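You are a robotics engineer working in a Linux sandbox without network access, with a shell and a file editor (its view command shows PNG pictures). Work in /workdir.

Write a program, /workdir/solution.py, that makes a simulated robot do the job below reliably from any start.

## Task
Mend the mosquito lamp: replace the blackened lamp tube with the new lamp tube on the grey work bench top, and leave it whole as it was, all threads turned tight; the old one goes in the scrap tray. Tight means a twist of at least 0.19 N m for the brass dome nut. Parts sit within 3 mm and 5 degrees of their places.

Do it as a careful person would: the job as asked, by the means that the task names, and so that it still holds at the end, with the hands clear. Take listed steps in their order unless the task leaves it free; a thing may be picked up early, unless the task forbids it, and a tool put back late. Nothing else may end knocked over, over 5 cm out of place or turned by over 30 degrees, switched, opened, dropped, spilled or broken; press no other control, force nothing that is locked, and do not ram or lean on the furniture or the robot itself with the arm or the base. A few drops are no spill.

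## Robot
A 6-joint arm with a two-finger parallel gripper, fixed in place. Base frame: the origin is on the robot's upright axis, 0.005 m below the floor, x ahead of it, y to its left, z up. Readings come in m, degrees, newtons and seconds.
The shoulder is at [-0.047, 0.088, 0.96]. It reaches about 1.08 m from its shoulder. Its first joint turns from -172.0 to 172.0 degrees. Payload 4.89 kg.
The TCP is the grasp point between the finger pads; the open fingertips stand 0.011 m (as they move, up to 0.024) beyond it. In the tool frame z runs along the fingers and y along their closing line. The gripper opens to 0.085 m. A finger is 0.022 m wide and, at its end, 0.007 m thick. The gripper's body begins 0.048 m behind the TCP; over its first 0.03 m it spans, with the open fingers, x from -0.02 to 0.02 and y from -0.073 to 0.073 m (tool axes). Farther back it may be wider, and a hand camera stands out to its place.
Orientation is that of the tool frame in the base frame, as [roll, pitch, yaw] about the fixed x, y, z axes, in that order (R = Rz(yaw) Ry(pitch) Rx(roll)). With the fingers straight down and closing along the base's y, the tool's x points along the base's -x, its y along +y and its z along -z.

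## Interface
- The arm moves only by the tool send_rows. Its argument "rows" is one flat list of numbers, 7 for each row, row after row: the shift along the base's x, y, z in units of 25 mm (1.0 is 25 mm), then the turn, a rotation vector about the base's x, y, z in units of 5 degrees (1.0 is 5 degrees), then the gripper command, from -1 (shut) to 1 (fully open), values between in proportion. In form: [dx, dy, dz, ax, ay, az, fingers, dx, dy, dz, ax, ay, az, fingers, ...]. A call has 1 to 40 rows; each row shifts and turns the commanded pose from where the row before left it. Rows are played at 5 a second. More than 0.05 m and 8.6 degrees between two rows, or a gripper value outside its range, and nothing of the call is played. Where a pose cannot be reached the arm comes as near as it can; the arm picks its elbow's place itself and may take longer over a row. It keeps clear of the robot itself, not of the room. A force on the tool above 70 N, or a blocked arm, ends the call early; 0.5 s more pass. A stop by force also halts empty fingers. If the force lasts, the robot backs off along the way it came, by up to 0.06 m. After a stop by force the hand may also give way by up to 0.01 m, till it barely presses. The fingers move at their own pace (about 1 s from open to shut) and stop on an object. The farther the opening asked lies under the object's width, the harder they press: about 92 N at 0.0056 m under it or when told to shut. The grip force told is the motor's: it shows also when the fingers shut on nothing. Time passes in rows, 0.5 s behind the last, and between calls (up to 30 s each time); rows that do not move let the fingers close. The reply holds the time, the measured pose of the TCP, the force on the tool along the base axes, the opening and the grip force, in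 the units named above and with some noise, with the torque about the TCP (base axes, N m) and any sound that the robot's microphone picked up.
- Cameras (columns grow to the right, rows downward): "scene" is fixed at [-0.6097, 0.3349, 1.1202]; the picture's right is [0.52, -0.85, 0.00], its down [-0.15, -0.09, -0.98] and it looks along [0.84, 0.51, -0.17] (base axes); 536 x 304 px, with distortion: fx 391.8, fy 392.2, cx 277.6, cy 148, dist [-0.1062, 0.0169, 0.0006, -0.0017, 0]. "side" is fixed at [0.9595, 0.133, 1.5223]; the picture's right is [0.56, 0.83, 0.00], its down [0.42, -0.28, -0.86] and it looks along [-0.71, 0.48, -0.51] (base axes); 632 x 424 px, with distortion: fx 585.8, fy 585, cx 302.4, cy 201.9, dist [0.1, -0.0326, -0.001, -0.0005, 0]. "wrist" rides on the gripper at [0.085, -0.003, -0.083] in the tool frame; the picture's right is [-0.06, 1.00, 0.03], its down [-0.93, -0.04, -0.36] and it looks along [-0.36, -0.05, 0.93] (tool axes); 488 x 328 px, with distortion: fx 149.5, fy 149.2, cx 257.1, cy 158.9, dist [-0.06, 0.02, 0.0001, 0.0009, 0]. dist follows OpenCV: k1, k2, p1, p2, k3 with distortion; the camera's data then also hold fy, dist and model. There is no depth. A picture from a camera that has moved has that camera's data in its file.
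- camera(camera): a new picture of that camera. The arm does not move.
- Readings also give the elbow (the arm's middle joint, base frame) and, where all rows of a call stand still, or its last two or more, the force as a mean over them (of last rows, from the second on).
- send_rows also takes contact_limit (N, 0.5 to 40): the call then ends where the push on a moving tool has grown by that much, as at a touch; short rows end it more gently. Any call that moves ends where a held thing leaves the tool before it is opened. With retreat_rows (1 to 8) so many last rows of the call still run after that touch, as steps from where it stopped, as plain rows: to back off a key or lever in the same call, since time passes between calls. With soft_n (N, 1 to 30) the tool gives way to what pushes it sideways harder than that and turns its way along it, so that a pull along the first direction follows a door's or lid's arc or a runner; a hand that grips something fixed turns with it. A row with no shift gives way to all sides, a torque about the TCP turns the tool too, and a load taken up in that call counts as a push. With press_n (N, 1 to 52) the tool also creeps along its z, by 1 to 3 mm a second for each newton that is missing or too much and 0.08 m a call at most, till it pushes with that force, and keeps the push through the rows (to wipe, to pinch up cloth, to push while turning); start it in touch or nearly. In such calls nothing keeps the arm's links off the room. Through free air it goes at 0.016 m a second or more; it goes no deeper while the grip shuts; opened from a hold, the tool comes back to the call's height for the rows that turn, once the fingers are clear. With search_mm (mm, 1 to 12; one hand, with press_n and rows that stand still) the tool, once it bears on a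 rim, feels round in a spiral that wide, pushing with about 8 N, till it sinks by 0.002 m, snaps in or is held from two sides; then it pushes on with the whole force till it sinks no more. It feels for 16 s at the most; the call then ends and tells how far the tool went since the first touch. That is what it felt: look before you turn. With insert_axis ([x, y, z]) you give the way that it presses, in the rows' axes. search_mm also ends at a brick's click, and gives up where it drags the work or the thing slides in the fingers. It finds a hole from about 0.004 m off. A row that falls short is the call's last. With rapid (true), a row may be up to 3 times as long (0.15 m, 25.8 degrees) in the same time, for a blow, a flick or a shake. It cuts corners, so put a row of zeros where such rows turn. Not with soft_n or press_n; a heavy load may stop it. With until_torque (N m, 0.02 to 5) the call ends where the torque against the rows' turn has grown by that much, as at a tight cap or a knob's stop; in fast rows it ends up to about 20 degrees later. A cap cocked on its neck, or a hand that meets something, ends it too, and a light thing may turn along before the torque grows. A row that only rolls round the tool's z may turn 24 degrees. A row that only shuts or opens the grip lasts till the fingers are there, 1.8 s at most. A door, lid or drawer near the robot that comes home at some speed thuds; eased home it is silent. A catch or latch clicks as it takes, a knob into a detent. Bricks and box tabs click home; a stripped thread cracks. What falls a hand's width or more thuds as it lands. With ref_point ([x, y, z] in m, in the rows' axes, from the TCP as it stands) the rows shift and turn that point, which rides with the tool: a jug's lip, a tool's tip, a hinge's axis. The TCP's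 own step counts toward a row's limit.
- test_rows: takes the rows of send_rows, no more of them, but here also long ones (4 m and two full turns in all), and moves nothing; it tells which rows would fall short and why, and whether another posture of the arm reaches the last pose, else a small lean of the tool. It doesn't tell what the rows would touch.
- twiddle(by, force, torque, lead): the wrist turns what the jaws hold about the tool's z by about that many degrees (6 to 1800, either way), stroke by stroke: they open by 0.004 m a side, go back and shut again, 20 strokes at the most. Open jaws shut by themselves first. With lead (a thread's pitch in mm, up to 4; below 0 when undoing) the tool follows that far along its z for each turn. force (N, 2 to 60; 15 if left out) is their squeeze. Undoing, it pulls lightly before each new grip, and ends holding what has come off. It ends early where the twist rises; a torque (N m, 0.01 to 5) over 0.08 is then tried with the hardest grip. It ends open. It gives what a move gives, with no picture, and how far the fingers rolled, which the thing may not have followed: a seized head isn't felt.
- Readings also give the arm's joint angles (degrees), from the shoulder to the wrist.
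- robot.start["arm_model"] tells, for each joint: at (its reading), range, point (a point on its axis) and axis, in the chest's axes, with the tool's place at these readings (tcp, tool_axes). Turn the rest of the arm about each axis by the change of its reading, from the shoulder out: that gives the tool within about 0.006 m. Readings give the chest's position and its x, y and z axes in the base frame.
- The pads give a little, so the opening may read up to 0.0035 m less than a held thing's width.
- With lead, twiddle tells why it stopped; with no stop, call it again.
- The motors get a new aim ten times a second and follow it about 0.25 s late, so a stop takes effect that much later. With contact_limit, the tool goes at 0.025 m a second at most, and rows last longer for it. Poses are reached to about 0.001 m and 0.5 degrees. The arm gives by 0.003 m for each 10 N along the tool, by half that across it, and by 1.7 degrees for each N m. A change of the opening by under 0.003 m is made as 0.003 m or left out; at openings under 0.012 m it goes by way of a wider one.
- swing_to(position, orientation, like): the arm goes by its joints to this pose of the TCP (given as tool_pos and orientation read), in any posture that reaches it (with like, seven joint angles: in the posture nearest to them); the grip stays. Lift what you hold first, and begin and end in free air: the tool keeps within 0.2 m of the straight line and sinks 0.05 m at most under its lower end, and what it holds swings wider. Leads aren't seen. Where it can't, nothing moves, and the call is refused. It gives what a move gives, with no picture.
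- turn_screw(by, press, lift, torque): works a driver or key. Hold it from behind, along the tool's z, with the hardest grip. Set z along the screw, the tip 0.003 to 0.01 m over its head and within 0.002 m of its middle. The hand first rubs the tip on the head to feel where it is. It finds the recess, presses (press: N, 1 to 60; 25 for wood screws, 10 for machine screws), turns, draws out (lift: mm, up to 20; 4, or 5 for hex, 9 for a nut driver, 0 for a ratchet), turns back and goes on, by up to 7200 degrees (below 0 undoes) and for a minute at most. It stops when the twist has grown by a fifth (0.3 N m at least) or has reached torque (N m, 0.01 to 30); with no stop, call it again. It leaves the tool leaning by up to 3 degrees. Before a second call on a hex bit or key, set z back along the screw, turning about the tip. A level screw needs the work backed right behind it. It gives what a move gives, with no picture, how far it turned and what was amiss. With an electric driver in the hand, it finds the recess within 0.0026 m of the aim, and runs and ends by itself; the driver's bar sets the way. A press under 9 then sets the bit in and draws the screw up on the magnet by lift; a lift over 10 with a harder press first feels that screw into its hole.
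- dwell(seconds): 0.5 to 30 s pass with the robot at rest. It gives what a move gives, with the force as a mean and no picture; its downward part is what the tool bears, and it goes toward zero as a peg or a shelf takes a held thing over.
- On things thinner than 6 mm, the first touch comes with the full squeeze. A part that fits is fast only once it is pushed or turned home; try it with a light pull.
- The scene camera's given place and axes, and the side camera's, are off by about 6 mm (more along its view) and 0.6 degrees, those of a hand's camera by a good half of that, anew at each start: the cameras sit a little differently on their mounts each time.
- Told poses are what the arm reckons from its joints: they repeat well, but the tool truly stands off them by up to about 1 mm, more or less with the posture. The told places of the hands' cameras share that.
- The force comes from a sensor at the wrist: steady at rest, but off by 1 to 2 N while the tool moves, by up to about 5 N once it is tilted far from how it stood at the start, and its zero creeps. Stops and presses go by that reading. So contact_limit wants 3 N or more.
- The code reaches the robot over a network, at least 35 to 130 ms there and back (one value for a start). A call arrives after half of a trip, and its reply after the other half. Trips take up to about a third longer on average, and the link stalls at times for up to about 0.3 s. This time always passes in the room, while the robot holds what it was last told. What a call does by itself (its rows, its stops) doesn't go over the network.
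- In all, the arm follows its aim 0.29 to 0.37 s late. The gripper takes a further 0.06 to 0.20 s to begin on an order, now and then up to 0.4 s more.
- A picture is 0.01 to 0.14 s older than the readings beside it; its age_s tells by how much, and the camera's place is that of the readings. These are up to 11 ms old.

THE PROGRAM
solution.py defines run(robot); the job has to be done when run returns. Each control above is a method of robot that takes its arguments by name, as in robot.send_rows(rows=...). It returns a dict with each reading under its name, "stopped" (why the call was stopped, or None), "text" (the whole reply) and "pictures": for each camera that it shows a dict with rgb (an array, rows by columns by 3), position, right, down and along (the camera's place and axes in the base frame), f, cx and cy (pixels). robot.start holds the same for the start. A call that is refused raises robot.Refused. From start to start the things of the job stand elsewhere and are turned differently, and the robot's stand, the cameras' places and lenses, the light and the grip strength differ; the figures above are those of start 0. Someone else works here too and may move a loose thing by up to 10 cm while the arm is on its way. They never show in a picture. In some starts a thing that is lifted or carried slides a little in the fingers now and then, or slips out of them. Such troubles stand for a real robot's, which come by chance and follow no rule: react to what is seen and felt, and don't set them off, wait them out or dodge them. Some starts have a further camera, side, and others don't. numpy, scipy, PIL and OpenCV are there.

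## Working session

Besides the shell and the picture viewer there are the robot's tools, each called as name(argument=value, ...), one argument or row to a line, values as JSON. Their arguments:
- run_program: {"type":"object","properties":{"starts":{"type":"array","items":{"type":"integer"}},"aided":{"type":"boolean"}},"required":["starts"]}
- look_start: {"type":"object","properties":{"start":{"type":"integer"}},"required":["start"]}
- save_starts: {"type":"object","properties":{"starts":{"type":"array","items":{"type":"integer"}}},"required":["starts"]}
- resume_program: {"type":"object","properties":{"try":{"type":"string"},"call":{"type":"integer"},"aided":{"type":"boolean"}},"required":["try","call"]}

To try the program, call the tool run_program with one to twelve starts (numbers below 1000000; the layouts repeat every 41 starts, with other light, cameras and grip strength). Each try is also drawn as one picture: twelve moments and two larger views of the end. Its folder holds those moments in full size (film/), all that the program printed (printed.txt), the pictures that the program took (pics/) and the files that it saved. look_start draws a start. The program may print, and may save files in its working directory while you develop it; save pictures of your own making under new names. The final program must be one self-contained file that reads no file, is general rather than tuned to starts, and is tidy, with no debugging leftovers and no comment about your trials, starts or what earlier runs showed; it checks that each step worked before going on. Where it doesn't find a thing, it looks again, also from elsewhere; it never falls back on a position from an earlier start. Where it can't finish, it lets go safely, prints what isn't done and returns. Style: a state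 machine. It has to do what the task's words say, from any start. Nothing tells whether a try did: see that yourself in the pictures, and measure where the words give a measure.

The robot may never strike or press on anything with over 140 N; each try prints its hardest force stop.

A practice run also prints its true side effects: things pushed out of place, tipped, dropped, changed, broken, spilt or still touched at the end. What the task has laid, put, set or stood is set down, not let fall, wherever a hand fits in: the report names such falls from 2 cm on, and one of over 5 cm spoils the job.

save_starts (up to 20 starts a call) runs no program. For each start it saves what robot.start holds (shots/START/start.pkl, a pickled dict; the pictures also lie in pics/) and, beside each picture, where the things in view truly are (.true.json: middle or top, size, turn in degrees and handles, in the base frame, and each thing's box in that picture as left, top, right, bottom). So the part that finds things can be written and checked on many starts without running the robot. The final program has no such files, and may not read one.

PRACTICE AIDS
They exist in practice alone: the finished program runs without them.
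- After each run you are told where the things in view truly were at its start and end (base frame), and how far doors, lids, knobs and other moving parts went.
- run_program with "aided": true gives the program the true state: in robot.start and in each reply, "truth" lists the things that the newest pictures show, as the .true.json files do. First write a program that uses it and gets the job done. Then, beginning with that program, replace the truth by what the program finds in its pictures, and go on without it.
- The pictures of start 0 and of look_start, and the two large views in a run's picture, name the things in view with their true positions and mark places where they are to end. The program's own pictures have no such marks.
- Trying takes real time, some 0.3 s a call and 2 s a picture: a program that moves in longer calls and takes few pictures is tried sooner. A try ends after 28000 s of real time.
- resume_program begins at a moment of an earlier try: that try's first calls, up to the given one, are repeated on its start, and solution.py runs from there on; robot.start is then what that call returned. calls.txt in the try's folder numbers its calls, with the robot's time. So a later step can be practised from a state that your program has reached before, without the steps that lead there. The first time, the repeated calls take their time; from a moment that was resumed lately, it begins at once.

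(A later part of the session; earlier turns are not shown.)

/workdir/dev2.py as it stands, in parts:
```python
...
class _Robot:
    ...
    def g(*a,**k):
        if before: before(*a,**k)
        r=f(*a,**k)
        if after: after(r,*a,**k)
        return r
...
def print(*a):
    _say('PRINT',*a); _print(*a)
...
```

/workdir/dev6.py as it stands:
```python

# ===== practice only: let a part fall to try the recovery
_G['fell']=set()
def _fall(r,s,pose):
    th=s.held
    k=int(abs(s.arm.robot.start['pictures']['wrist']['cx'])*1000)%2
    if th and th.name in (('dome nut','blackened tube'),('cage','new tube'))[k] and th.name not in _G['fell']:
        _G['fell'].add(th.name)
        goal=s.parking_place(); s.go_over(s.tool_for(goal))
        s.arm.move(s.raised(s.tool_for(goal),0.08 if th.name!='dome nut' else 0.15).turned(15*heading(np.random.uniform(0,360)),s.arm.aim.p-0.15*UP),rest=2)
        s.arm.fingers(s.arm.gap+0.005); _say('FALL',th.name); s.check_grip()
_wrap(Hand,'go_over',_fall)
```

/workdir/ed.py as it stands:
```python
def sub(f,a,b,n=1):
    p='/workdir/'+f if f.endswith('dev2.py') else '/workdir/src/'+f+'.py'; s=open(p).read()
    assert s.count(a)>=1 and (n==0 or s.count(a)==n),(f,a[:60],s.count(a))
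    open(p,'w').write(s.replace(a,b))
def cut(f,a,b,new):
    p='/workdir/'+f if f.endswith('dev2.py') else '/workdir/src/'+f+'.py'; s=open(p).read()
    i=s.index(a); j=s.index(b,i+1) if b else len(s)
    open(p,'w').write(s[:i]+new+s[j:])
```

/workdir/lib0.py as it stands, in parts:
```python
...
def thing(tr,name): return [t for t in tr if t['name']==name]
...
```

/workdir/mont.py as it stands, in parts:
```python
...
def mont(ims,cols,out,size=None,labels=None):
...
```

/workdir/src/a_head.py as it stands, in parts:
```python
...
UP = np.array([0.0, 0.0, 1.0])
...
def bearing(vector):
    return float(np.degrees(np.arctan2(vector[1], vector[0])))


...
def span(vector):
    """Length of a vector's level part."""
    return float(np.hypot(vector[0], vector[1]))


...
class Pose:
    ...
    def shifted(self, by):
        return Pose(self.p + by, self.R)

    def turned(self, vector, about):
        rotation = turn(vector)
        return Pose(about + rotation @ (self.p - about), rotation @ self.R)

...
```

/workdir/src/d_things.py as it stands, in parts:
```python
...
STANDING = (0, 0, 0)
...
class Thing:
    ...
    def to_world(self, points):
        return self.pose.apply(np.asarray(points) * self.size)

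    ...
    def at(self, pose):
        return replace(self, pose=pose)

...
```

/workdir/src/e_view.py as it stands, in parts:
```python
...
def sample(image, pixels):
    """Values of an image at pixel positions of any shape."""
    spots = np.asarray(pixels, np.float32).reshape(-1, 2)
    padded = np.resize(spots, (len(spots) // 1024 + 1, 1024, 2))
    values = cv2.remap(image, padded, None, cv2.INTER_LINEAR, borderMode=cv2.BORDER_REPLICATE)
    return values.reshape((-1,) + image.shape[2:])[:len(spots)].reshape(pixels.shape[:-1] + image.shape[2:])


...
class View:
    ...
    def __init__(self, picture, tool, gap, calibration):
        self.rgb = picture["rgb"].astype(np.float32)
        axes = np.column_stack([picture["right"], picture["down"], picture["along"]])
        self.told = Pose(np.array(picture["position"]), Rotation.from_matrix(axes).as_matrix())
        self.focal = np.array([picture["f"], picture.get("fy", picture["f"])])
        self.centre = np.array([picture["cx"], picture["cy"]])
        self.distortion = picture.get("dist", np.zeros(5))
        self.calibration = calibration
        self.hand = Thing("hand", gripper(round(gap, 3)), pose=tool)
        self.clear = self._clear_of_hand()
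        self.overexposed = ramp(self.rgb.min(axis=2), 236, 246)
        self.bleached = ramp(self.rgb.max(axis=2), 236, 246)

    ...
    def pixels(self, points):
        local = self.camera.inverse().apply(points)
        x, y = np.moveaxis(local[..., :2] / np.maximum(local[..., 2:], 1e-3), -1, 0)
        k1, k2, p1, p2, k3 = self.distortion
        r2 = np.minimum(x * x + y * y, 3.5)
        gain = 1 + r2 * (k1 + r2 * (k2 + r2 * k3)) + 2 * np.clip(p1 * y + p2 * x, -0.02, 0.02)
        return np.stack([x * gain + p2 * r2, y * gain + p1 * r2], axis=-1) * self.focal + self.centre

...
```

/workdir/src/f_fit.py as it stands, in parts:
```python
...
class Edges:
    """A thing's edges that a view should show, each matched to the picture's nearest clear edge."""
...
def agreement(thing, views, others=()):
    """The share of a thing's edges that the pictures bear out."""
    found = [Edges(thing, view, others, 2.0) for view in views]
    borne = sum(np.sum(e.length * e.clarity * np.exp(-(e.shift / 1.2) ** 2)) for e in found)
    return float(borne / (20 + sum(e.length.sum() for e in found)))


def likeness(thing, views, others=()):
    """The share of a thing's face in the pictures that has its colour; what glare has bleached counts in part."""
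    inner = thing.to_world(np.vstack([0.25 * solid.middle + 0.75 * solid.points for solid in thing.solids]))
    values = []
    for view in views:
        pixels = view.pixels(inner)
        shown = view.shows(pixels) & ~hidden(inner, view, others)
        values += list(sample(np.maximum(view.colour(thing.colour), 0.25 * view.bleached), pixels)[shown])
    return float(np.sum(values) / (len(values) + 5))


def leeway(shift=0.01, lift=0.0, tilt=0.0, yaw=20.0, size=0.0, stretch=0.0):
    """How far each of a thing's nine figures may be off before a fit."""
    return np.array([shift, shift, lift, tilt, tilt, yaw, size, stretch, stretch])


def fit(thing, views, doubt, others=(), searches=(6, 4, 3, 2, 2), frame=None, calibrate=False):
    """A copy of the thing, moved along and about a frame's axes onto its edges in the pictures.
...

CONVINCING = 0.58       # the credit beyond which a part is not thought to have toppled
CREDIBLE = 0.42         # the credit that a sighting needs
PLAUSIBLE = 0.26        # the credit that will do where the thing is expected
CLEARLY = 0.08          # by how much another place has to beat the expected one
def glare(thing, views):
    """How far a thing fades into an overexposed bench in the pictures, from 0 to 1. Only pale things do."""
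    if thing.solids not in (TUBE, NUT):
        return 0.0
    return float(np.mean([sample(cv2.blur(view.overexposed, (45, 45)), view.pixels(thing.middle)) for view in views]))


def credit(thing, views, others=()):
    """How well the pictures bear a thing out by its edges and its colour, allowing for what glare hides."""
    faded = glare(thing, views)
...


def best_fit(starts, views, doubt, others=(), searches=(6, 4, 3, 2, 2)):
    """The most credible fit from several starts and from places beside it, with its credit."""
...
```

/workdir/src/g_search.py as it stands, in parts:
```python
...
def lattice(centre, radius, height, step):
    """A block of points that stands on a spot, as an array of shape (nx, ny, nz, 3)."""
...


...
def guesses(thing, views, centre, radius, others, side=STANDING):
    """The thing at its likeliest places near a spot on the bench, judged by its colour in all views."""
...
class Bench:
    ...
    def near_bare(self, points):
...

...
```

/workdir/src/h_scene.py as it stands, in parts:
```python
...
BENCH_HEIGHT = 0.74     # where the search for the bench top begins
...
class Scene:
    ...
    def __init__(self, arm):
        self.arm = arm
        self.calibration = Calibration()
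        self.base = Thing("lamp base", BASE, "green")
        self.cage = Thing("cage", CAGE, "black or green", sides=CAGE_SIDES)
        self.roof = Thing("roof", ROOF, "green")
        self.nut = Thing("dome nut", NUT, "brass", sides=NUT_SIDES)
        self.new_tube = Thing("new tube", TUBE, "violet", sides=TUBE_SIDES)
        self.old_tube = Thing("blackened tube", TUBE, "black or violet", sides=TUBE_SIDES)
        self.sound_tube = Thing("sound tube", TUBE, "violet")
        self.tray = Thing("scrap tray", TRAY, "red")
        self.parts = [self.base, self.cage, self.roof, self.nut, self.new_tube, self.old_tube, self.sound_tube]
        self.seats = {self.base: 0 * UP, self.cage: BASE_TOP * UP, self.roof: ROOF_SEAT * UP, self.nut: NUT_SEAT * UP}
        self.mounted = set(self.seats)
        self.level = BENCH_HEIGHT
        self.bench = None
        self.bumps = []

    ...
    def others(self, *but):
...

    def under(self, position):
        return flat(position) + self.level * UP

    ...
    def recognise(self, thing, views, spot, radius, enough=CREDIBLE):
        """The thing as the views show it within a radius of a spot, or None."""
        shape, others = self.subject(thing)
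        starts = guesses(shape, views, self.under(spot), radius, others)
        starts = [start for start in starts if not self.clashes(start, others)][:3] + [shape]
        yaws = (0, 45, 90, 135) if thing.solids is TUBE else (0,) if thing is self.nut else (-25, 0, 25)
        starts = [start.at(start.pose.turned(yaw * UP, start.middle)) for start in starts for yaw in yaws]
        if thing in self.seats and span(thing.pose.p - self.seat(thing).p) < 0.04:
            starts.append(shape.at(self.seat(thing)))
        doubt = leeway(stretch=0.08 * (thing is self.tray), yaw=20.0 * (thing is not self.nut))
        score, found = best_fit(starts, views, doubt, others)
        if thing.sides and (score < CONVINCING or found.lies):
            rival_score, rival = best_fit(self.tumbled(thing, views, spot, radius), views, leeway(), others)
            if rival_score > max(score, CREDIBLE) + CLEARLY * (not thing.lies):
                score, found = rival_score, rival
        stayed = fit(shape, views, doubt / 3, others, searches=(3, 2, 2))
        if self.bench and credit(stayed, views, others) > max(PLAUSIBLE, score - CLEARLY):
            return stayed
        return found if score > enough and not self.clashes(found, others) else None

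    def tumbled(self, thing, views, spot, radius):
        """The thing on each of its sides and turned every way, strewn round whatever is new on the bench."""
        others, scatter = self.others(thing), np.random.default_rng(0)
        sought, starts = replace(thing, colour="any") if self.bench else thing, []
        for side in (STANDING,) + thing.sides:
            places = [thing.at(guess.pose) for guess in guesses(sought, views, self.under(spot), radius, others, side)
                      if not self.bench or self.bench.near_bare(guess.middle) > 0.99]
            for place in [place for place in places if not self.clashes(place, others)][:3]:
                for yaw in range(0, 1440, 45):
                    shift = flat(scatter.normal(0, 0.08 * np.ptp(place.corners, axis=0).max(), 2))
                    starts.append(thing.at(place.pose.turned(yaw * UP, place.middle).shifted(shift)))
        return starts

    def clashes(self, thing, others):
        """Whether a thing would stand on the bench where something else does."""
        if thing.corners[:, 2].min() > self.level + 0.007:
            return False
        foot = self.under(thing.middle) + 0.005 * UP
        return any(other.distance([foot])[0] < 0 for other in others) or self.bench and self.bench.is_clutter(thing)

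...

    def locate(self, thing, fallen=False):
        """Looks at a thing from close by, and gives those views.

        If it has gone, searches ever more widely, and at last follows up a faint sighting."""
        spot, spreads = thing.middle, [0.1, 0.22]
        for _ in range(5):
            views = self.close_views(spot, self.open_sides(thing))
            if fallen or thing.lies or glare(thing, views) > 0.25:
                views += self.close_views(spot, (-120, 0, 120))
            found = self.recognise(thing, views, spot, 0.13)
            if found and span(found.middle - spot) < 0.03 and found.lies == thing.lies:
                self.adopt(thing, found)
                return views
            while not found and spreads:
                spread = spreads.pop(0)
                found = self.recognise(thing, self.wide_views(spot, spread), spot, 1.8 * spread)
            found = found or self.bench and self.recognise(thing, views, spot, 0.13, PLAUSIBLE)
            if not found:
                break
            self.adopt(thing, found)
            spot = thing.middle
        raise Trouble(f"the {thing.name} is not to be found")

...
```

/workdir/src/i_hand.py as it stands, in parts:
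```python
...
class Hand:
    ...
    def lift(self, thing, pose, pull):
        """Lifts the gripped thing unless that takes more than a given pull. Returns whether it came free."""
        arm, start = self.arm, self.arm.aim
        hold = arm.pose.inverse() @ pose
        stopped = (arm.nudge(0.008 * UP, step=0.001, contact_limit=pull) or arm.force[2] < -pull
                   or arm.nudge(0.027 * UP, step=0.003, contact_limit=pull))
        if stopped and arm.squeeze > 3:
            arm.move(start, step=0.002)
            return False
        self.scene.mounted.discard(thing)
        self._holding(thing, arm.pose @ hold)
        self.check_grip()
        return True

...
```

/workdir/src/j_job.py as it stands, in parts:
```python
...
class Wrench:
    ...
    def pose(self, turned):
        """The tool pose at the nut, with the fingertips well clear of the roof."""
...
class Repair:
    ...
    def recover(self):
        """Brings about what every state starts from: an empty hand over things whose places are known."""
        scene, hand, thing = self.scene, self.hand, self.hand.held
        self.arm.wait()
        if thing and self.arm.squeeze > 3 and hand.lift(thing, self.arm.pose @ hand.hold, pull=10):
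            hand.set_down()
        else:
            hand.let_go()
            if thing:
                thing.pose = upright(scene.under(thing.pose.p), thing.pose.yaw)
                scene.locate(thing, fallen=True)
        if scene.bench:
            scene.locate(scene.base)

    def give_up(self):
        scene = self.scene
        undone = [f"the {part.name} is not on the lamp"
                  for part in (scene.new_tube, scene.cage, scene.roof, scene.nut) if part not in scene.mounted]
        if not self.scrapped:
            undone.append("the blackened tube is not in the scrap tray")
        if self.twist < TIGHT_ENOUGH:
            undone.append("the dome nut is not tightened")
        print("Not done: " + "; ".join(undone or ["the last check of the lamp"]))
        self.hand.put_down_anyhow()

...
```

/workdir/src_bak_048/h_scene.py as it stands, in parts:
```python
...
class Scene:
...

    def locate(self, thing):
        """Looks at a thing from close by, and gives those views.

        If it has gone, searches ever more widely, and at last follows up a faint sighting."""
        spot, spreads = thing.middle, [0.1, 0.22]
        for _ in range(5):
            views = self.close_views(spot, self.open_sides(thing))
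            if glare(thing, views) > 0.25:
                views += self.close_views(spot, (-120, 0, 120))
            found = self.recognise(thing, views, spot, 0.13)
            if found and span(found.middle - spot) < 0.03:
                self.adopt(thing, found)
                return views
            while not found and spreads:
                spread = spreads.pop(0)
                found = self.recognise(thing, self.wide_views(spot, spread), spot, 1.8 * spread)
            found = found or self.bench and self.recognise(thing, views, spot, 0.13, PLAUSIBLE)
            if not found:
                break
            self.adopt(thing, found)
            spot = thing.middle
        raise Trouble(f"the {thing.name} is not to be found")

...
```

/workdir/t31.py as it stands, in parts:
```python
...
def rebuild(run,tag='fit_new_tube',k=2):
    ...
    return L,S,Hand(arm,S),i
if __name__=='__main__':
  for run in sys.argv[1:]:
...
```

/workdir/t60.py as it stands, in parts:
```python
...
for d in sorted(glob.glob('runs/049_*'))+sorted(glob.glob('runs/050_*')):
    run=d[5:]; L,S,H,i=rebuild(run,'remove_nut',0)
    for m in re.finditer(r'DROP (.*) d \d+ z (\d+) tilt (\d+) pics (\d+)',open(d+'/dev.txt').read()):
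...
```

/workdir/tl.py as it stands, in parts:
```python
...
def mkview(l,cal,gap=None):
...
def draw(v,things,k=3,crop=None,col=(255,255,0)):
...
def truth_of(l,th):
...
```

```bash
cd /workdir && grep "dome nut" runs/048_start336/dev.txt | cut -c1-170; cat > t62.py <<'E'
from t31 import *
from t60 import setb
E
cat > t62.py <<'E'
from t31 import *
def setb(S,l):
    S.mounted=set()
    for t in S.parts+[S.tray]:
        if t.name in l['belief']:
            p,R,size,m=l['belief'][t.name]; t.pose=Pose(p,R); t.size=size
            if m: S.mounted.add(t)
if __name__=='__main__':
  ims=[];lab=[]
  for spec in sys.argv[1:]:
    run,i,k,name=spec.split(':'); i=int(i); k=int(k)
    L,S,H,_=rebuild(run,'remove_nut',0); setb(S,L[i]); th=[t for t in S.parts if name in t.name][0]
    V=[mkview(x,S.calibration) for x in L[i-k+1:i+1]]; tr=truth_of(L[i],th); c=np.array(tr['centre']); O=S.others(th)
    print(run,'true z %.0f tilt %s'%(1e3*(c[2]-S.level),tr['tilt']))
    for side in (STANDING,)+th.sides:
        G=guesses(replace(th,colour='any'),V,S.under(th.middle),0.13,O,side)
        print(' ',side,['%.0f/%.1f/%d'%(1e3*span(g.middle-c),S.bench.near_bare(g.middle),bool(S.clashes(th.at(g.pose),O))) for g in G[:8]])
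    st=S.tumbled(th,V,th.middle,0.13); F=[fit(s,V,leeway(),O) for s in st]; C=[credit(f,V,O) for f in F]; seen=[]
    for j in np.argsort(C)[::-1]:
        f=F[j]
        if all(np.linalg.norm(f.middle-o.middle)>0.002 or f.pose.R[:,2]@o.pose.R[:,2]<0.9 for o in seen):
            seen.append(f); print('   credit %.2f agree %.2f like %.2f tilt %.0f dir %.0f err %.1f'%(C[j],agreement(f,V,O),likeness(f,V,O),f.pose.tilt,bearing(f.pose.R[:,2]),1e3*np.linalg.norm(f.middle-c)))
        if len(seen)>3: break
    w={'dome nut':40,'cage':130}.get(th.name,80)
    for v in V: ims.append(draw(v,seen[:1],260/w,(c,w,w),col=(0,255,255))); lab.append(run[9:])
  mont(ims,6,'v/a.png',labels=lab)
E
python t62.py 048_start336:63:2:nut 048_start334:72:2:cage
```

```text
 260.2 #125   study dome nut pic 20 0.59 0.61 0.62 0.19 0.19 0.09 0.14 0.15 ERR[0.2 -0.2 0.7] yaw 0.0 tilt 0.1/0 
 278.5 #130   confirm dome nut pic 21 0.49 0.49/0.58@0 d [3.4 -2.1] 0.0 ERR[3.7 -2.5 -0.2] yaw 0.0 tilt 0.0/0
 711.9 #318   recognise dome nut pic 63 2 0.48/0.78@0 0.47/0.78@0 0.17/0.43@108 ERR[3.8 -2.3 -0.2] yaw 0.0 tilt 0.0/0
 711.9 #318   take dome nut mark -12 pitch 0
 723.4 #321   confirm dome nut pic 64 0.62 0.62/0.91@0 d [-3.6 2.0] 0.0 ERR[0.1 -0.3 -0.2] yaw 0.0 tilt 0.0/0
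 731.7 #325   close dome nut gap-w 0.4 37.8 [ 0.47 -0.84  0.55] j6 -62
 742.2 #330   study dome nut pic 65 0.71 0.72 0.72 0.37 0.19 0.24 0.34 0.27 ERR[-0.5 -0.5 -0.8] yaw 0.0 tilt 0.1/0 
 745.6 #333   study dome nut pic 66 0.69 0.71 0.70 0.35 0.30 0.52 0.39 0.37 ERR[-0.5 -0.2 -0.5] yaw 0.0 tilt 0.1/0 
 753.9 #338   study dome nut pic 67 0.69 0.70 0.70 0.27 0.27 0.00 0.00 0.00 ERR[-0.7 0.5 -0.9] yaw 0.0 tilt 0.1/0 
 758.4 #342   confirm dome nut pic 68 0.70 0.71/0.96@0 0.29/0.80@8 d [-0.3 -0.9] 0.0 ERR[-1.2 -0.2 1.3] yaw 0.0 tilt 0.0/0
 952.9 #435   confirm dome nut pic 73 0.70 0.71/0.78@0 d [0.5 -1.2] 0.0 ERR[0.2 -1.6 1.2] yaw 0.0 tilt 0.0/0
048_start336 true z 10 tilt 0
  (0, 0, 0) ['4/1.0/0', '107/0.0/0', '114/1.0/0', '152/0.0/1', '175/1.0/0', '156/1.0/0', '148/0.0/0', '93/0.2/0']
  (0, 87, 0) ['4/1.0/0', '107/0.0/0', '152/0.0/1', '112/1.0/0', '145/0.2/0', '167/1.0/0', '89/0.2/0', '104/0.2/1']
   credit 0.51 agree 0.50 like 0.85 tilt 87 dir -29 err 4.7
   credit 0.50 agree 0.49 like 0.62 tilt 87 dir 144 err 4.2
   credit 0.49 agree 0.48 like 0.78 tilt 0 dir 0 err 4.3
   credit 0.49 agree 0.47 like 0.70 tilt 87 dir 50 err 4.6
048_start334 true z 27 tilt 90
  (0, 0, 0) ['130/0.0/1', '23/1.0/0', '13/1.0/0', '4/1.0/0', '107/0.0/0', '138/0.0/0', '125/0.0/0', '87/1.0/0']
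  (0, 90, 0) ['125/0.0/1', '28/1.0/0', '111/0.0/0', '137/0.0/0', '112/0.0/0', '142/0.0/0', '146/1.0/0', '121/0.0/0']
  (90, 0, 0) ['150/0.0/1', '8/1.0/0', '79/1.0/0', '119/0.0/0', '68/1.0/0', '148/0.0/0', '87/0.2/0', '128/1.0/0']
   credit 0.49 agree 0.49 like 0.77 tilt 90 dir 61 err 17.1
   credit 0.47 agree 0.47 like 0.71 tilt 90 dir -28 err 21.0
   credit 0.47 agree 0.47 like 0.78 tilt 90 dir -28 err 20.0
   credit 0.46 agree 0.46 like 0.87 tilt 90 dir 153 err 10.1
```

View /workdir/v/a.png

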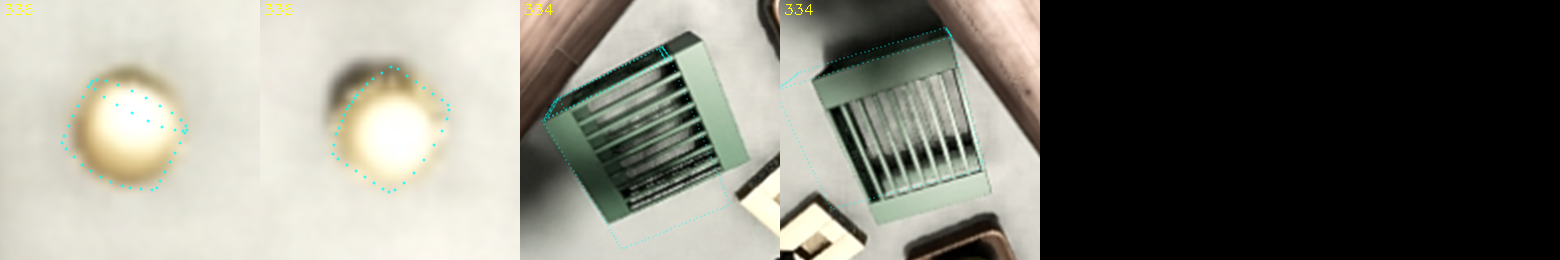

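```bash
cd /workdir && python - <<'E'
from ed import *
sub('f_fit','''CONVINCING = 0.58       # the credit beyond which a part is not thought to have toppled
''','')
cut('h_scene','''        if thing.sides and (score''','''        stayed =''','''        if thing in self.fallen or thing.sides and score < CREDIBLE:
            rival_score, rival = best_fit(self.tumbled(thing, views, spot, radius), views, leeway(), others)
            if rival_score > max(score, CREDIBLE + CLEARLY):
                score, found = rival_score, rival
''')
sub('h_scene','def locate(self, thing, fallen=False):','def locate(self, thing):')
sub('h_scene','if fallen or thing.lies or glare(thing, views) > 0.25:','if thing in self.fallen or glare(thing, views) > 0.25:')
sub('h_scene',' and found.lies == thing.lies:',':')
sub('h_scene','''        self.level = BENCH_HEIGHT
''','''        self.fallen = set()
        self.level = BENCH_HEIGHT
''')
sub('h_scene','range(0, 1440, 45)','range(0, 360, 6)')
sub('j_job','''                scene.locate(thing, fallen=True)''','''                scene.fallen.add(thing)
                scene.locate(thing)''')
sub('i_hand','''        self.scene.mounted.discard(thing)
''','''        self.scene.mounted.discard(thing)
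        self.scene.fallen.discard(thing)
''')
E
cat > t63.py <<'E'
# success rate of the tumbled search
from t62 import *; import re
cases=[]
for d in sorted(glob.glob('runs/049_*')):
    for m in re.finditer(r'DROP (.*) d \d+ z (\d+) tilt (\d+) pics (\d+)',open(d+'/dev.txt').read()):
        if int(m[3])>45: cases.append((d[5:],m[1],int(m[4])+1))
cases+=[('048_start334','cage',i) for i in (66,68,72,77,82)]
for run,name,i in cases:
    if sys.argv[1] not in name: continue
    L,S,H,_=rebuild(run,'remove_nut',0); setb(S,L[i]); th=[t for t in S.parts if t.name==name][0]; S.fallen.add(th)
    V=[mkview(l,S.calibration) for l in L[i-1:i+1]]; tr=truth_of(L[i],th); c=np.array(tr['centre']); t0=time.time()
    f=S.recognise(th,V,th.middle,0.13)
    print(run,name,f and '%.2f err %.1f tilt %.0f/%s'%(credit(f,V,S.others(th)),1e3*np.linalg.norm(f.middle-c),f.pose.tilt,tr['tilt']),'%.0fs'%(time.time()-t0),flush=True)
E
(python t63.py cage > o1.txt & python t63.py tube > o2.txt; wait; cat o1.txt o2.txt)
```

```text
049_start2 cage 0.76 err 1.5 tilt 90/90 45s
049_start3 cage 0.63 err 1.7 tilt 90/90 43s
049_start5 cage 0.80 err 1.4 tilt 90/90 51s
049_start8 cage None 47s
048_start334 cage 0.68 err 0.7 tilt 90/90 51s
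048_start334 cage 0.68 err 0.7 tilt 90/90 49s
048_start334 cage 0.52 err 16.4 tilt 90/90 46s
048_start334 cage 0.50 err 16.4 tilt 90/90 44s
048_start334 cage 0.68 err 0.8 tilt 90/90 46s
049_start2 blackened tube 0.70 err 2.0 tilt 92/92 39s
049_start2 new tube 0.91 err 1.5 tilt 92/92 41s
049_start3 new tube 0.65 err 1.1 tilt 92/92 42s
049_start4 blackened tube 0.51 err 3.5 tilt 92/92 41s
049_start4 new tube 0.76 err 0.5 tilt 93/93 41s
049_start5 blackened tube 0.65 err 2.8 tilt 92/92 40s
049_start7 new tube 0.87 err 0.5 tilt 93/93 35s
049_start8 blackened tube 0.59 err 7.7 tilt 92/92 38s
049_start9 new tube 0.78 err 2.4 tilt 92/92 36s
```

```bash
cd /workdir && python - <<'E'
from ed import *
sub('f_fit','''def likeness(''','''def slid_onto_edges(thing, views, others):
    """The thing, slid along the bench to where its edges meet the most contrast, with a mark for that."""
    shifts = lattice(0 * UP, 0.02, 0, 0.002).reshape(-1, 1, 3)
    marks, length = 0.0, 20.0
    for view in views:
        edges = Edges(thing, view, others, 1.0)
        slopes = sample(view.slopes, view.pixels(thing.to_world(edges.points[::2]) + shifts))
        contrast = np.sum(slopes * edges.normal[::2], axis=2) ** 2
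        marks, length = marks + contrast / (contrast + 0.03 ** 2) @ edges.length[::2], length + edges.length[::2].sum()
    return marks.max() / length, thing.at(thing.pose.shifted(shifts[np.argmax(marks), 0]))


def likeness(''')
sub('e_view','''        self.overexposed =''','''        self.slopes = np.dstack(np.gradient(np.log(self.rgb.mean(axis=2) + 60))[::-1])
        self.overexposed =''')
cut('h_scene','''    def tumbled(''','''    def clashes(''','''    def tumbled(self, thing, views, spot, radius):
        """The thing's likeliest poses on each of its sides, tried every way round at whatever is new on the bench."""
        sought, others, starts = replace(thing, colour="any") if self.bench else thing, self.others(thing), []
        for side in (STANDING,) + thing.sides:
            places = [thing.at(guess.pose) for guess in guesses(sought, views, self.under(spot), radius, others, side)
                      if not self.bench or self.bench.near_bare(guess.middle) > 0.99]
            for place in [place for place in places if not self.clashes(place, others)][:3]:
                tried = [slid_onto_edges(thing.at(place.pose.turned(yaw * UP, place.middle)), views, others)
                         for yaw in range(0, 360, 6)]
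                starts += [start for _, start in sorted(tried, key=lambda option: -option[0])[:6]]
        return starts

''')
sub('h_scene','''            rival_score, rival = best_fit(self.tumbled(thing, views, spot, radius), views, leeway(), others)
''','''            rival_score, rival = best_fit(self.tumbled(thing, views, spot, radius), views, leeway(), others, (3, 2, 2))
''')
E
(python t63.py cage > o1.txt & (python t63.py tube > o2.txt; python t63.py nut >> o2.txt); wait; cat o1.txt o2.txt)
```

```text
049_start2 cage 0.76 err 1.5 tilt 90/90 18s
049_start3 cage 0.63 err 1.7 tilt 90/90 20s
049_start5 cage 0.80 err 1.4 tilt 90/90 19s
049_start8 cage 0.62 err 13.9 tilt 90/90 19s
048_start334 cage 0.68 err 0.7 tilt 90/90 21s
048_start334 cage 0.67 err 0.7 tilt 90/90 20s
048_start334 cage 0.68 err 0.7 tilt 90/90 19s
048_start334 cage 0.68 err 0.8 tilt 90/90 18s
048_start334 cage 0.69 err 0.7 tilt 90/90 19s
049_start2 blackened tube 0.71 err 1.7 tilt 92/92 13s
049_start2 new tube 0.60 err 75.3 tilt 93/92 12s
049_start3 new tube 0.65 err 1.1 tilt 92/92 12s
049_start4 blackened tube 0.55 err 2.1 tilt 92/92 13s
049_start4 new tube 0.76 err 0.5 tilt 93/93 12s
049_start5 blackened tube 0.69 err 0.6 tilt 92/92 13s
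049_start7 new tube 0.86 err 0.6 tilt 93/93 13s
049_start8 blackened tube 0.69 err 1.1 tilt 92/92 13s
049_start9 new tube 0.78 err 2.4 tilt 92/92 12s
049_start3 dome nut 0.52 err 5.3 tilt 0/86 5s
049_start4 dome nut 0.65 err 0.6 tilt 87/88 5s
049_start7 dome nut 0.47 err 4.1 tilt 0/86 2s
049_start8 dome nut 0.64 err 1.1 tilt 87/86 4s
```

```bash
cd /workdir && python - <<'E'
from ed import *
sub('h_scene','leeway(), others, (3, 2, 2))','leeway(), others)')
sub('h_scene','-option[0])[:6]]','-option[0])[:15]]')
sub('e_view','np.log(self.rgb.mean(axis=2) + 60))[::-1]','np.log(self.rgb.min(axis=2) + 60))[::-1]')
E
(python t63.py cage > o1.txt & (python t63.py tube > o2.txt; python t63.py nut >> o2.txt); wait; cat o1.txt o2.txt); cat src/*.py dev2.py dev6.py > solution.py && python -c "import solution" && echo ok
```

```text
049_start2 cage 0.76 err 1.5 tilt 90/90 26s
049_start3 cage 0.63 err 1.7 tilt 90/90 26s
049_start5 cage 0.80 err 1.4 tilt 90/90 24s
049_start8 cage 0.62 err 13.9 tilt 90/90 25s
048_start334 cage 0.68 err 0.7 tilt 90/90 27s
048_start334 cage 0.68 err 0.7 tilt 90/90 25s
048_start334 cage 0.68 err 0.7 tilt 90/90 25s
048_start334 cage 0.68 err 0.7 tilt 90/90 22s
048_start334 cage 0.69 err 0.7 tilt 90/90 22s
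049_start2 blackened tube 0.71 err 1.7 tilt 92/92 18s
049_start2 new tube 0.62 err 74.4 tilt 93/92 18s
049_start3 new tube 0.65 err 1.1 tilt 92/92 17s
049_start4 blackened tube 0.55 err 2.1 tilt 92/92 16s
049_start4 new tube 0.76 err 0.5 tilt 93/93 15s
049_start5 blackened tube 0.70 err 0.5 tilt 92/92 15s
049_start7 new tube 0.86 err 0.6 tilt 93/93 15s
049_start8 blackened tube 0.69 err 1.1 tilt 92/92 17s
049_start9 new tube 0.78 err 2.4 tilt 92/92 15s
049_start3 dome nut 0.52 err 5.3 tilt 0/86 7s
049_start4 dome nut 0.65 err 0.6 tilt 87/88 7s
049_start7 dome nut 0.67 err 0.9 tilt 87/86 3s
049_start8 dome nut 0.65 err 1.2 tilt 87/86 7s
ok
```

run_program(
  starts=[2,4,5,7,9,10],
  aided=true,
)

```text
start 2: the program ran to its end; ended at 1182 s after 414 calls; force stops 0; side effects: mz nut on the floor; mz tube old was dropped, not set down; picture: runs/050_start2/film.png
truly, at the start (base frame, m): mosquito lamp base middle [0.129, 0.628, 0.819], turned -8.0 degrees; lamp tube middle [0.188, 0.722, 0.788], turned -169.0 degrees; lamp tube middle [0.107, 0.631, 0.807], turned -8.0 degrees; lamp cage middle [0.129, 0.628, 0.814], turned -8.0 degrees; lamp roof middle [0.129, 0.628, 0.874], turned -8.0 degrees; brass dome nut middle [0.129, 0.628, 0.896], turned -8.0 degrees; blackened lamp tube middle [0.151, 0.625, 0.807], turned -8.0 degrees; scrap tray top [0.28, 0.775, 0.744], turned -21.0 degrees; tennis ball middle [-0.218, 0.695, 0.777], turned -60.0 degrees; brown lost property dish middle [-0.218, 0.695, 0.753], turned -60.0 degrees
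truly, at the end (base frame, m): mosquito lamp base middle [0.129, 0.628, 0.819], turned -8.0 degrees; lamp tube middle [0.188, 0.722, 0.788], turned -169.0 degrees; lamp tube middle [0.107, 0.631, 0.807], turned -8.0 degrees; lamp cage middle [0.001, 0.692, 0.795], turned 75.0 degrees; lamp roof middle [0.096, 0.781, 0.752], turned -45.0 degrees; brass dome nut middle [1.362, -0.061, 0.014], turned -116.0 degrees; blackened lamp tube middle [0.056, 0.855, 0.748], turned 30.0 degrees; scrap tray top [0.28, 0.775, 0.744], turned -21.0 degrees; lamp leaflet middle [0.057, 1.031, 0.878], turned -15.0 degrees; scrap tray middle [0.28, 0.775, 0.753], turned -21.0 degrees; pink pump middle [-0.268, 0.944, 0.8], turned -10.0 degrees; tennis ball middle [-0.218, 0.695, 0.777], turned -60.0 degrees; brown lost property dish middle [-0.218, 0.695, 0.753], turned -60.0 degrees; yellow pump head middle [-0.279, 0.794, 0.751], turned -47.0 degrees; yellow pump middle [-0.318, 0.954, 0.8], turned -10.0 degrees
remove_nut: the dome nut slipped out
scrap_old_tube: the blackened tube slipped out
scrap_old_tube: the blackened tube is out of reach
scrap_old_tube: the blackened tube is out of reach
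scrap_old_tube: the blackened tube is out of reach
scrap_old_tube: the blackened tube is out of reach
scrap_old_tube: the blackened tube is out of reach
Not done: the new tube is not on the lamp; the cage is not on the lamp; the roof is not on the lamp; the dome nut is not on the lamp; the blackened tube is not in the scrap tray; the dome nut is not tightened

start 4: the program ran to its end; ended at 1020 s after 357 calls; force stops 0; side effects: mz tube old was dropped, not set down; picture: runs/050_start4/film.png
truly, at the start (base frame, m): mosquito lamp base middle [0.284, 0.589, 0.815], turned -16.0 degrees; lamp tube middle [0.483, 0.686, 0.783], turned -137.0 degrees; lamp tube middle [0.262, 0.595, 0.802], turned -16.0 degrees; lamp cage middle [0.284, 0.589, 0.809], turned -16.0 degrees; lamp roof middle [0.284, 0.589, 0.871], turned -16.0 degrees; brass dome nut middle [0.284, 0.589, 0.893], turned -131.0 degrees; blackened lamp tube middle [0.306, 0.582, 0.802], turned -16.0 degrees; scrap tray top [0.317, 0.745, 0.738], turned -117.0 degrees; thumb nut middle [-0.122, 0.742, 0.744], turned -72.0 degrees; tennis ball middle [0.061, 0.768, 0.771], turned 22.0 degrees; brown lost property dish middle [0.061, 0.768, 0.747], turned 22.0 degrees
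truly, at the end (base frame, m): mosquito lamp base middle [0.284, 0.589, 0.815], turned -16.0 degrees; lamp tube middle [0.483, 0.686, 0.783], turned -137.0 degrees; lamp tube middle [0.262, 0.595, 0.802], turned -16.0 degrees; lamp cage middle [0.468, 0.549, 0.79], turned 45.0 degrees; lamp roof middle [0.204, 0.838, 0.746], turned -14.0 degrees; brass dome nut middle [0.373, 0.491, 0.748], turned 116.0 degrees; blackened lamp tube middle [0.129, 0.661, 0.742], turned 120.0 degrees; scrap tray top [0.317, 0.745, 0.738], turned -117.0 degrees; tennis ball middle [0.061, 0.768, 0.771], turned 22.0 degrees; brown lost property dish middle [0.061, 0.768, 0.747], turned 22.0 degrees; yellow pump head middle [0.063, 0.873, 0.745], turned -35.0 degrees; pink pump middle [0.062, 0.937, 0.794], turned -31.0 degrees; teal pump head middle [-0.003, 0.862, 0.745], turned 8.0 degrees; pink pump head middle [-0.063, 0.851, 0.745], turned -27.0 degrees; yellow pump middle [0.019, 0.963, 0.794], turned -31.0 degrees; thumb nut middle [-0.122, 0.742, 0.744], turned -72.0 degrees
remove_nut: the dome nut slipped out
scrap_old_tube: the blackened tube slipped out
scrap_old_tube: the blackened tube is not where it was
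scrap_old_tube: the blackened tube is not where it was
scrap_old_tube: the blackened tube is not where it was
scrap_old_tube: the blackened tube is not where it was
scrap_old_tube: the blackened tube is not where it was
Not done: the new tube is not on the lamp; the cage is not on the lamp; the roof is not on the lamp; the dome nut is not on the lamp; the blackened tube is not in the scrap tray; the dome nut is not tightened

start 5: the program ran to its end; ended at 1086 s after 368 calls; force stops 0; side effects: mz tube old was dropped, not set down; picture: runs/050_start5/film.png
truly, at the start (base frame, m): mosquito lamp base middle [0.415, 0.675, 0.819], turned -19.0 degrees; lamp tube middle [0.323, 0.791, 0.787], turned -130.0 degrees; lamp tube middle [0.394, 0.682, 0.806], turned -19.0 degrees; lamp cage middle [0.415, 0.675, 0.813], turned -19.0 degrees; lamp roof middle [0.415, 0.675, 0.874], turned -19.0 degrees; brass dome nut middle [0.415, 0.675, 0.896], turned -19.0 degrees; blackened lamp tube middle [0.436, 0.667, 0.806], turned -19.0 degrees; scrap tray top [0.581, 0.564, 0.743], turned -51.0 degrees; scrap tray middle [0.581, 0.564, 0.754], turned -51.0 degrees
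truly, at the end (base frame, m): mosquito lamp base middle [0.415, 0.675, 0.819], turned -19.0 degrees; lamp tube middle [0.323, 0.791, 0.787], turned -130.0 degrees; lamp tube middle [0.394, 0.682, 0.806], turned -19.0 degrees; lamp cage middle [0.27, 0.622, 0.794], turned 86.0 degrees; lamp roof middle [0.423, 0.524, 0.751], turned -44.0 degrees; brass dome nut middle [0.323, 0.516, 0.752], turned -53.0 degrees; blackened lamp tube middle [0.373, 0.622, 0.746], turned 158.0 degrees; scrap tray top [0.581, 0.564, 0.743], turned -51.0 degrees; tennis ball middle [0.166, 0.769, 0.776], turned -14.0 degrees; brown lost property dish middle [0.166, 0.769, 0.751], turned -14.0 degrees; yellow pump head middle [0.178, 0.863, 0.749], turned -60.0 degrees; thumb nut middle [0.048, 0.813, 0.749], turned -31.0 degrees; scrap tray middle [0.581, 0.564, 0.754], turned -51.0 degrees; pink pump middle [0.184, 0.966, 0.798], turned -37.0 degrees; lamp leaflet middle [0.542, 0.896, 0.867], turned -51.0 degrees; teal pump head middle [0.08, 0.88, 0.749], turned -1.0 degrees
remove_nut: the dome nut slipped out
scrap_old_tube: the blackened tube slipped out
scrap_old_tube: the hand met something on its way
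scrap_old_tube: the hand met something on its way
scrap_old_tube: the hand met something on its way
scrap_old_tube: the hand met something on its way
scrap_old_tube: the hand met something on its way
Not done: the new tube is not on the lamp; the cage is not on the lamp; the roof is not on the lamp; the dome nut is not on the lamp; the blackened tube is not in the scrap tray; the dome nut is not tightened

start 7: the program ran to its end; ended at 2248 s after 872 calls; force stops 0; side effects: none; picture: runs/050_start7/film.png
truly, at the start (base frame, m): mosquito lamp base middle [0.205, 0.613, 0.826], turned 12.0 degrees; lamp tube middle [0.058, 0.835, 0.794], turned -34.0 degrees; lamp tube middle [0.183, 0.608, 0.814], turned 12.0 degrees; lamp cage middle [0.205, 0.613, 0.821], turned 12.0 degrees; lamp roof middle [0.205, 0.613, 0.882], turned 12.0 degrees; brass dome nut middle [0.205, 0.613, 0.904], turned 148.0 degrees; blackened lamp tube middle [0.227, 0.617, 0.814], turned 12.0 degrees; scrap tray top [0.257, 0.788, 0.75], turned 139.0 degrees; tennis ball middle [-0.08, 0.705, 0.783], turned -7.0 degrees; brown lost property dish middle [-0.08, 0.705, 0.758], turned -7.0 degrees; thumb nut middle [-0.276, 0.697, 0.757], turned -20.0 degrees; pink pump middle [-0.164, 0.9, 0.81], turned -8.0 degrees; teal pump head middle [-0.262, 0.786, 0.757], turned -27.0 degrees; thumb nut middle [-0.324, 0.726, 0.757], turned 16.0 degrees; yellow pump middle [-0.218, 0.908, 0.81], turned -8.0 degrees; yellow pump head middle [-0.206, 0.835, 0.757], turned 44.0 degrees
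truly, at the end (base frame, m): mosquito lamp base middle [0.204, 0.613, 0.826], turned 12.0 degrees; lamp tube middle [0.227, 0.618, 0.814], turned 12.0 degrees; lamp tube middle [0.182, 0.608, 0.814], turned 12.0 degrees; lamp cage middle [0.204, 0.613, 0.821], turned 12.0 degrees; lamp roof middle [0.204, 0.613, 0.882], turned 13.0 degrees; brass dome nut middle [0.206, 0.612, 0.916], turned -14.0 degrees; blackened lamp tube middle [0.254, 0.794, 0.758], turned 140.0 degrees; scrap tray top [0.257, 0.788, 0.75], turned 139.0 degrees; scrap tray middle [0.257, 0.788, 0.761], turned 139.0 degrees; tennis ball middle [-0.08, 0.705, 0.783], turned -7.0 degrees; brown lost property dish middle [-0.08, 0.705, 0.758], turned -7.0 degrees
remove_nut: the dome nut slipped out
scrap_old_tube: the blackened tube slipped out
fit_nut: the dome nut did not go into its seat
fit_nut: the dome nut is not where it was
fit_nut: the dome nut did not go into its seat
fit_nut: the dome nut did not go into its seat
fit_nut: the dome nut did not go into its seat
fit_nut: the dome nut did not go into its seat
Not done: the dome nut is not on the lamp; the dome nut is not tightened

start 9: the program ran to its end; ended at 1002 s after 358 calls; force stops 0; side effects: mz tube old was dropped, not set down; picture: runs/050_start9/film.png
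truly, at the start (base frame, m): mosquito lamp base middle [0.107, 0.641, 0.813], turned -16.0 degrees; lamp tube middle [-0.061, 0.845, 0.783], turned -162.0 degrees; lamp tube middle [0.087, 0.647, 0.802], turned -16.0 degrees; lamp cage middle [0.107, 0.641, 0.808], turned -16.0 degrees; lamp roof middle [0.107, 0.641, 0.866], turned -16.0 degrees; brass dome nut middle [0.107, 0.641, 0.887], turned -16.0 degrees; blackened lamp tube middle [0.128, 0.635, 0.802], turned -16.0 degrees; scrap tray top [0.103, 0.775, 0.741], turned -9.0 degrees
truly, at the end (base frame, m): mosquito lamp base middle [0.107, 0.641, 0.813], turned -16.0 degrees; lamp tube middle [-0.061, 0.845, 0.783], turned -162.0 degrees; lamp tube middle [0.087, 0.647, 0.802], turned -16.0 degrees; lamp cage middle [-0.029, 0.617, 0.789], turned -90.0 degrees; lamp roof middle [0.267, 0.697, 0.748], turned -30.0 degrees; brass dome nut middle [0.105, 0.711, 0.747], turned -91.0 degrees; blackened lamp tube middle [0.191, 0.82, 0.751], turned 60.0 degrees; scrap tray top [0.103, 0.777, 0.741], turned -7.0 degrees; scrap tray middle [0.103, 0.777, 0.75], turned -7.0 degrees; lamp leaflet middle [0.111, 1.018, 0.872], turned 4.0 degrees
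remove_nut: the dome nut slipped out
scrap_old_tube: the blackened tube slipped out
scrap_old_tube: the blackened tube is out of reach
scrap_old_tube: the blackened tube is out of reach
scrap_old_tube: the blackened tube is out of reach
scrap_old_tube: the blackened tube is out of reach
scrap_old_tube: the blackened tube is out of reach
Not done: the new tube is not on the lamp; the cage is not on the lamp; the roof is not on the lamp; the dome nut is not on the lamp; the blackened tube is not in the scrap tray; the dome nut is not tightened

start 10: the program ran to its end; ended at 1874 s after 729 calls; force stops 0; side effects: none; picture: runs/050_start10/film.png
truly, at the start (base frame, m): mosquito lamp base middle [0.03, 0.697, 0.809], turned 22.0 degrees; lamp tube middle [-0.302, 0.758, 0.779], turned 106.0 degrees; lamp tube middle [0.01, 0.689, 0.797], turned 22.0 degrees; lamp cage middle [0.03, 0.697, 0.804], turned 22.0 degrees; lamp roof middle [0.03, 0.697, 0.861], turned 22.0 degrees; brass dome nut middle [0.03, 0.697, 0.882], turned -101.0 degrees; blackened lamp tube middle [0.05, 0.705, 0.797], turned 22.0 degrees; scrap tray top [0.176, 0.823, 0.737], turned -5.0 degrees; tennis ball middle [-0.216, 0.663, 0.77], turned -4.0 degrees; brown lost property dish middle [-0.216, 0.663, 0.746], turned -4.0 degrees; scrap tray middle [0.176, 0.823, 0.747], turned -5.0 degrees
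truly, at the end (base frame, m): mosquito lamp base middle [0.03, 0.7, 0.809], turned 21.0 degrees; lamp tube middle [0.049, 0.707, 0.797], turned -159.0 degrees; lamp tube middle [0.01, 0.692, 0.797], turned 21.0 degrees; lamp cage middle [0.03, 0.7, 0.804], turned 20.0 degrees; lamp roof middle [0.03, 0.7, 0.861], turned 17.0 degrees; brass dome nut middle [0.03, 0.7, 0.882], turned 58.0 degrees; blackened lamp tube middle [0.18, 0.821, 0.744], turned -5.0 degrees; scrap tray top [0.176, 0.823, 0.737], turned -5.0 degrees; scrap tray middle [0.176, 0.823, 0.747], turned -5.0 degrees; tennis ball middle [-0.22, 0.666, 0.77], turned -1.0 degrees; brown lost property dish middle [-0.22, 0.667, 0.746], turned -1.0 degrees; lamp leaflet middle [0.024, 1.057, 0.874], turned 6.0 degrees
remove_nut: the dome nut slipped out
scrap_old_tube: the blackened tube slipped out
scrap_old_tube: the hand met something on its way
scrap_old_tube: the hand met something on its way
fit_nut: the hand met something on its way
fit_nut: the hand met something on its way
fit_nut: the hand met something on its way
fit_nut: the hand met something on its way
The lamp is mended; its nut took a twist of 0.35 N m.
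```

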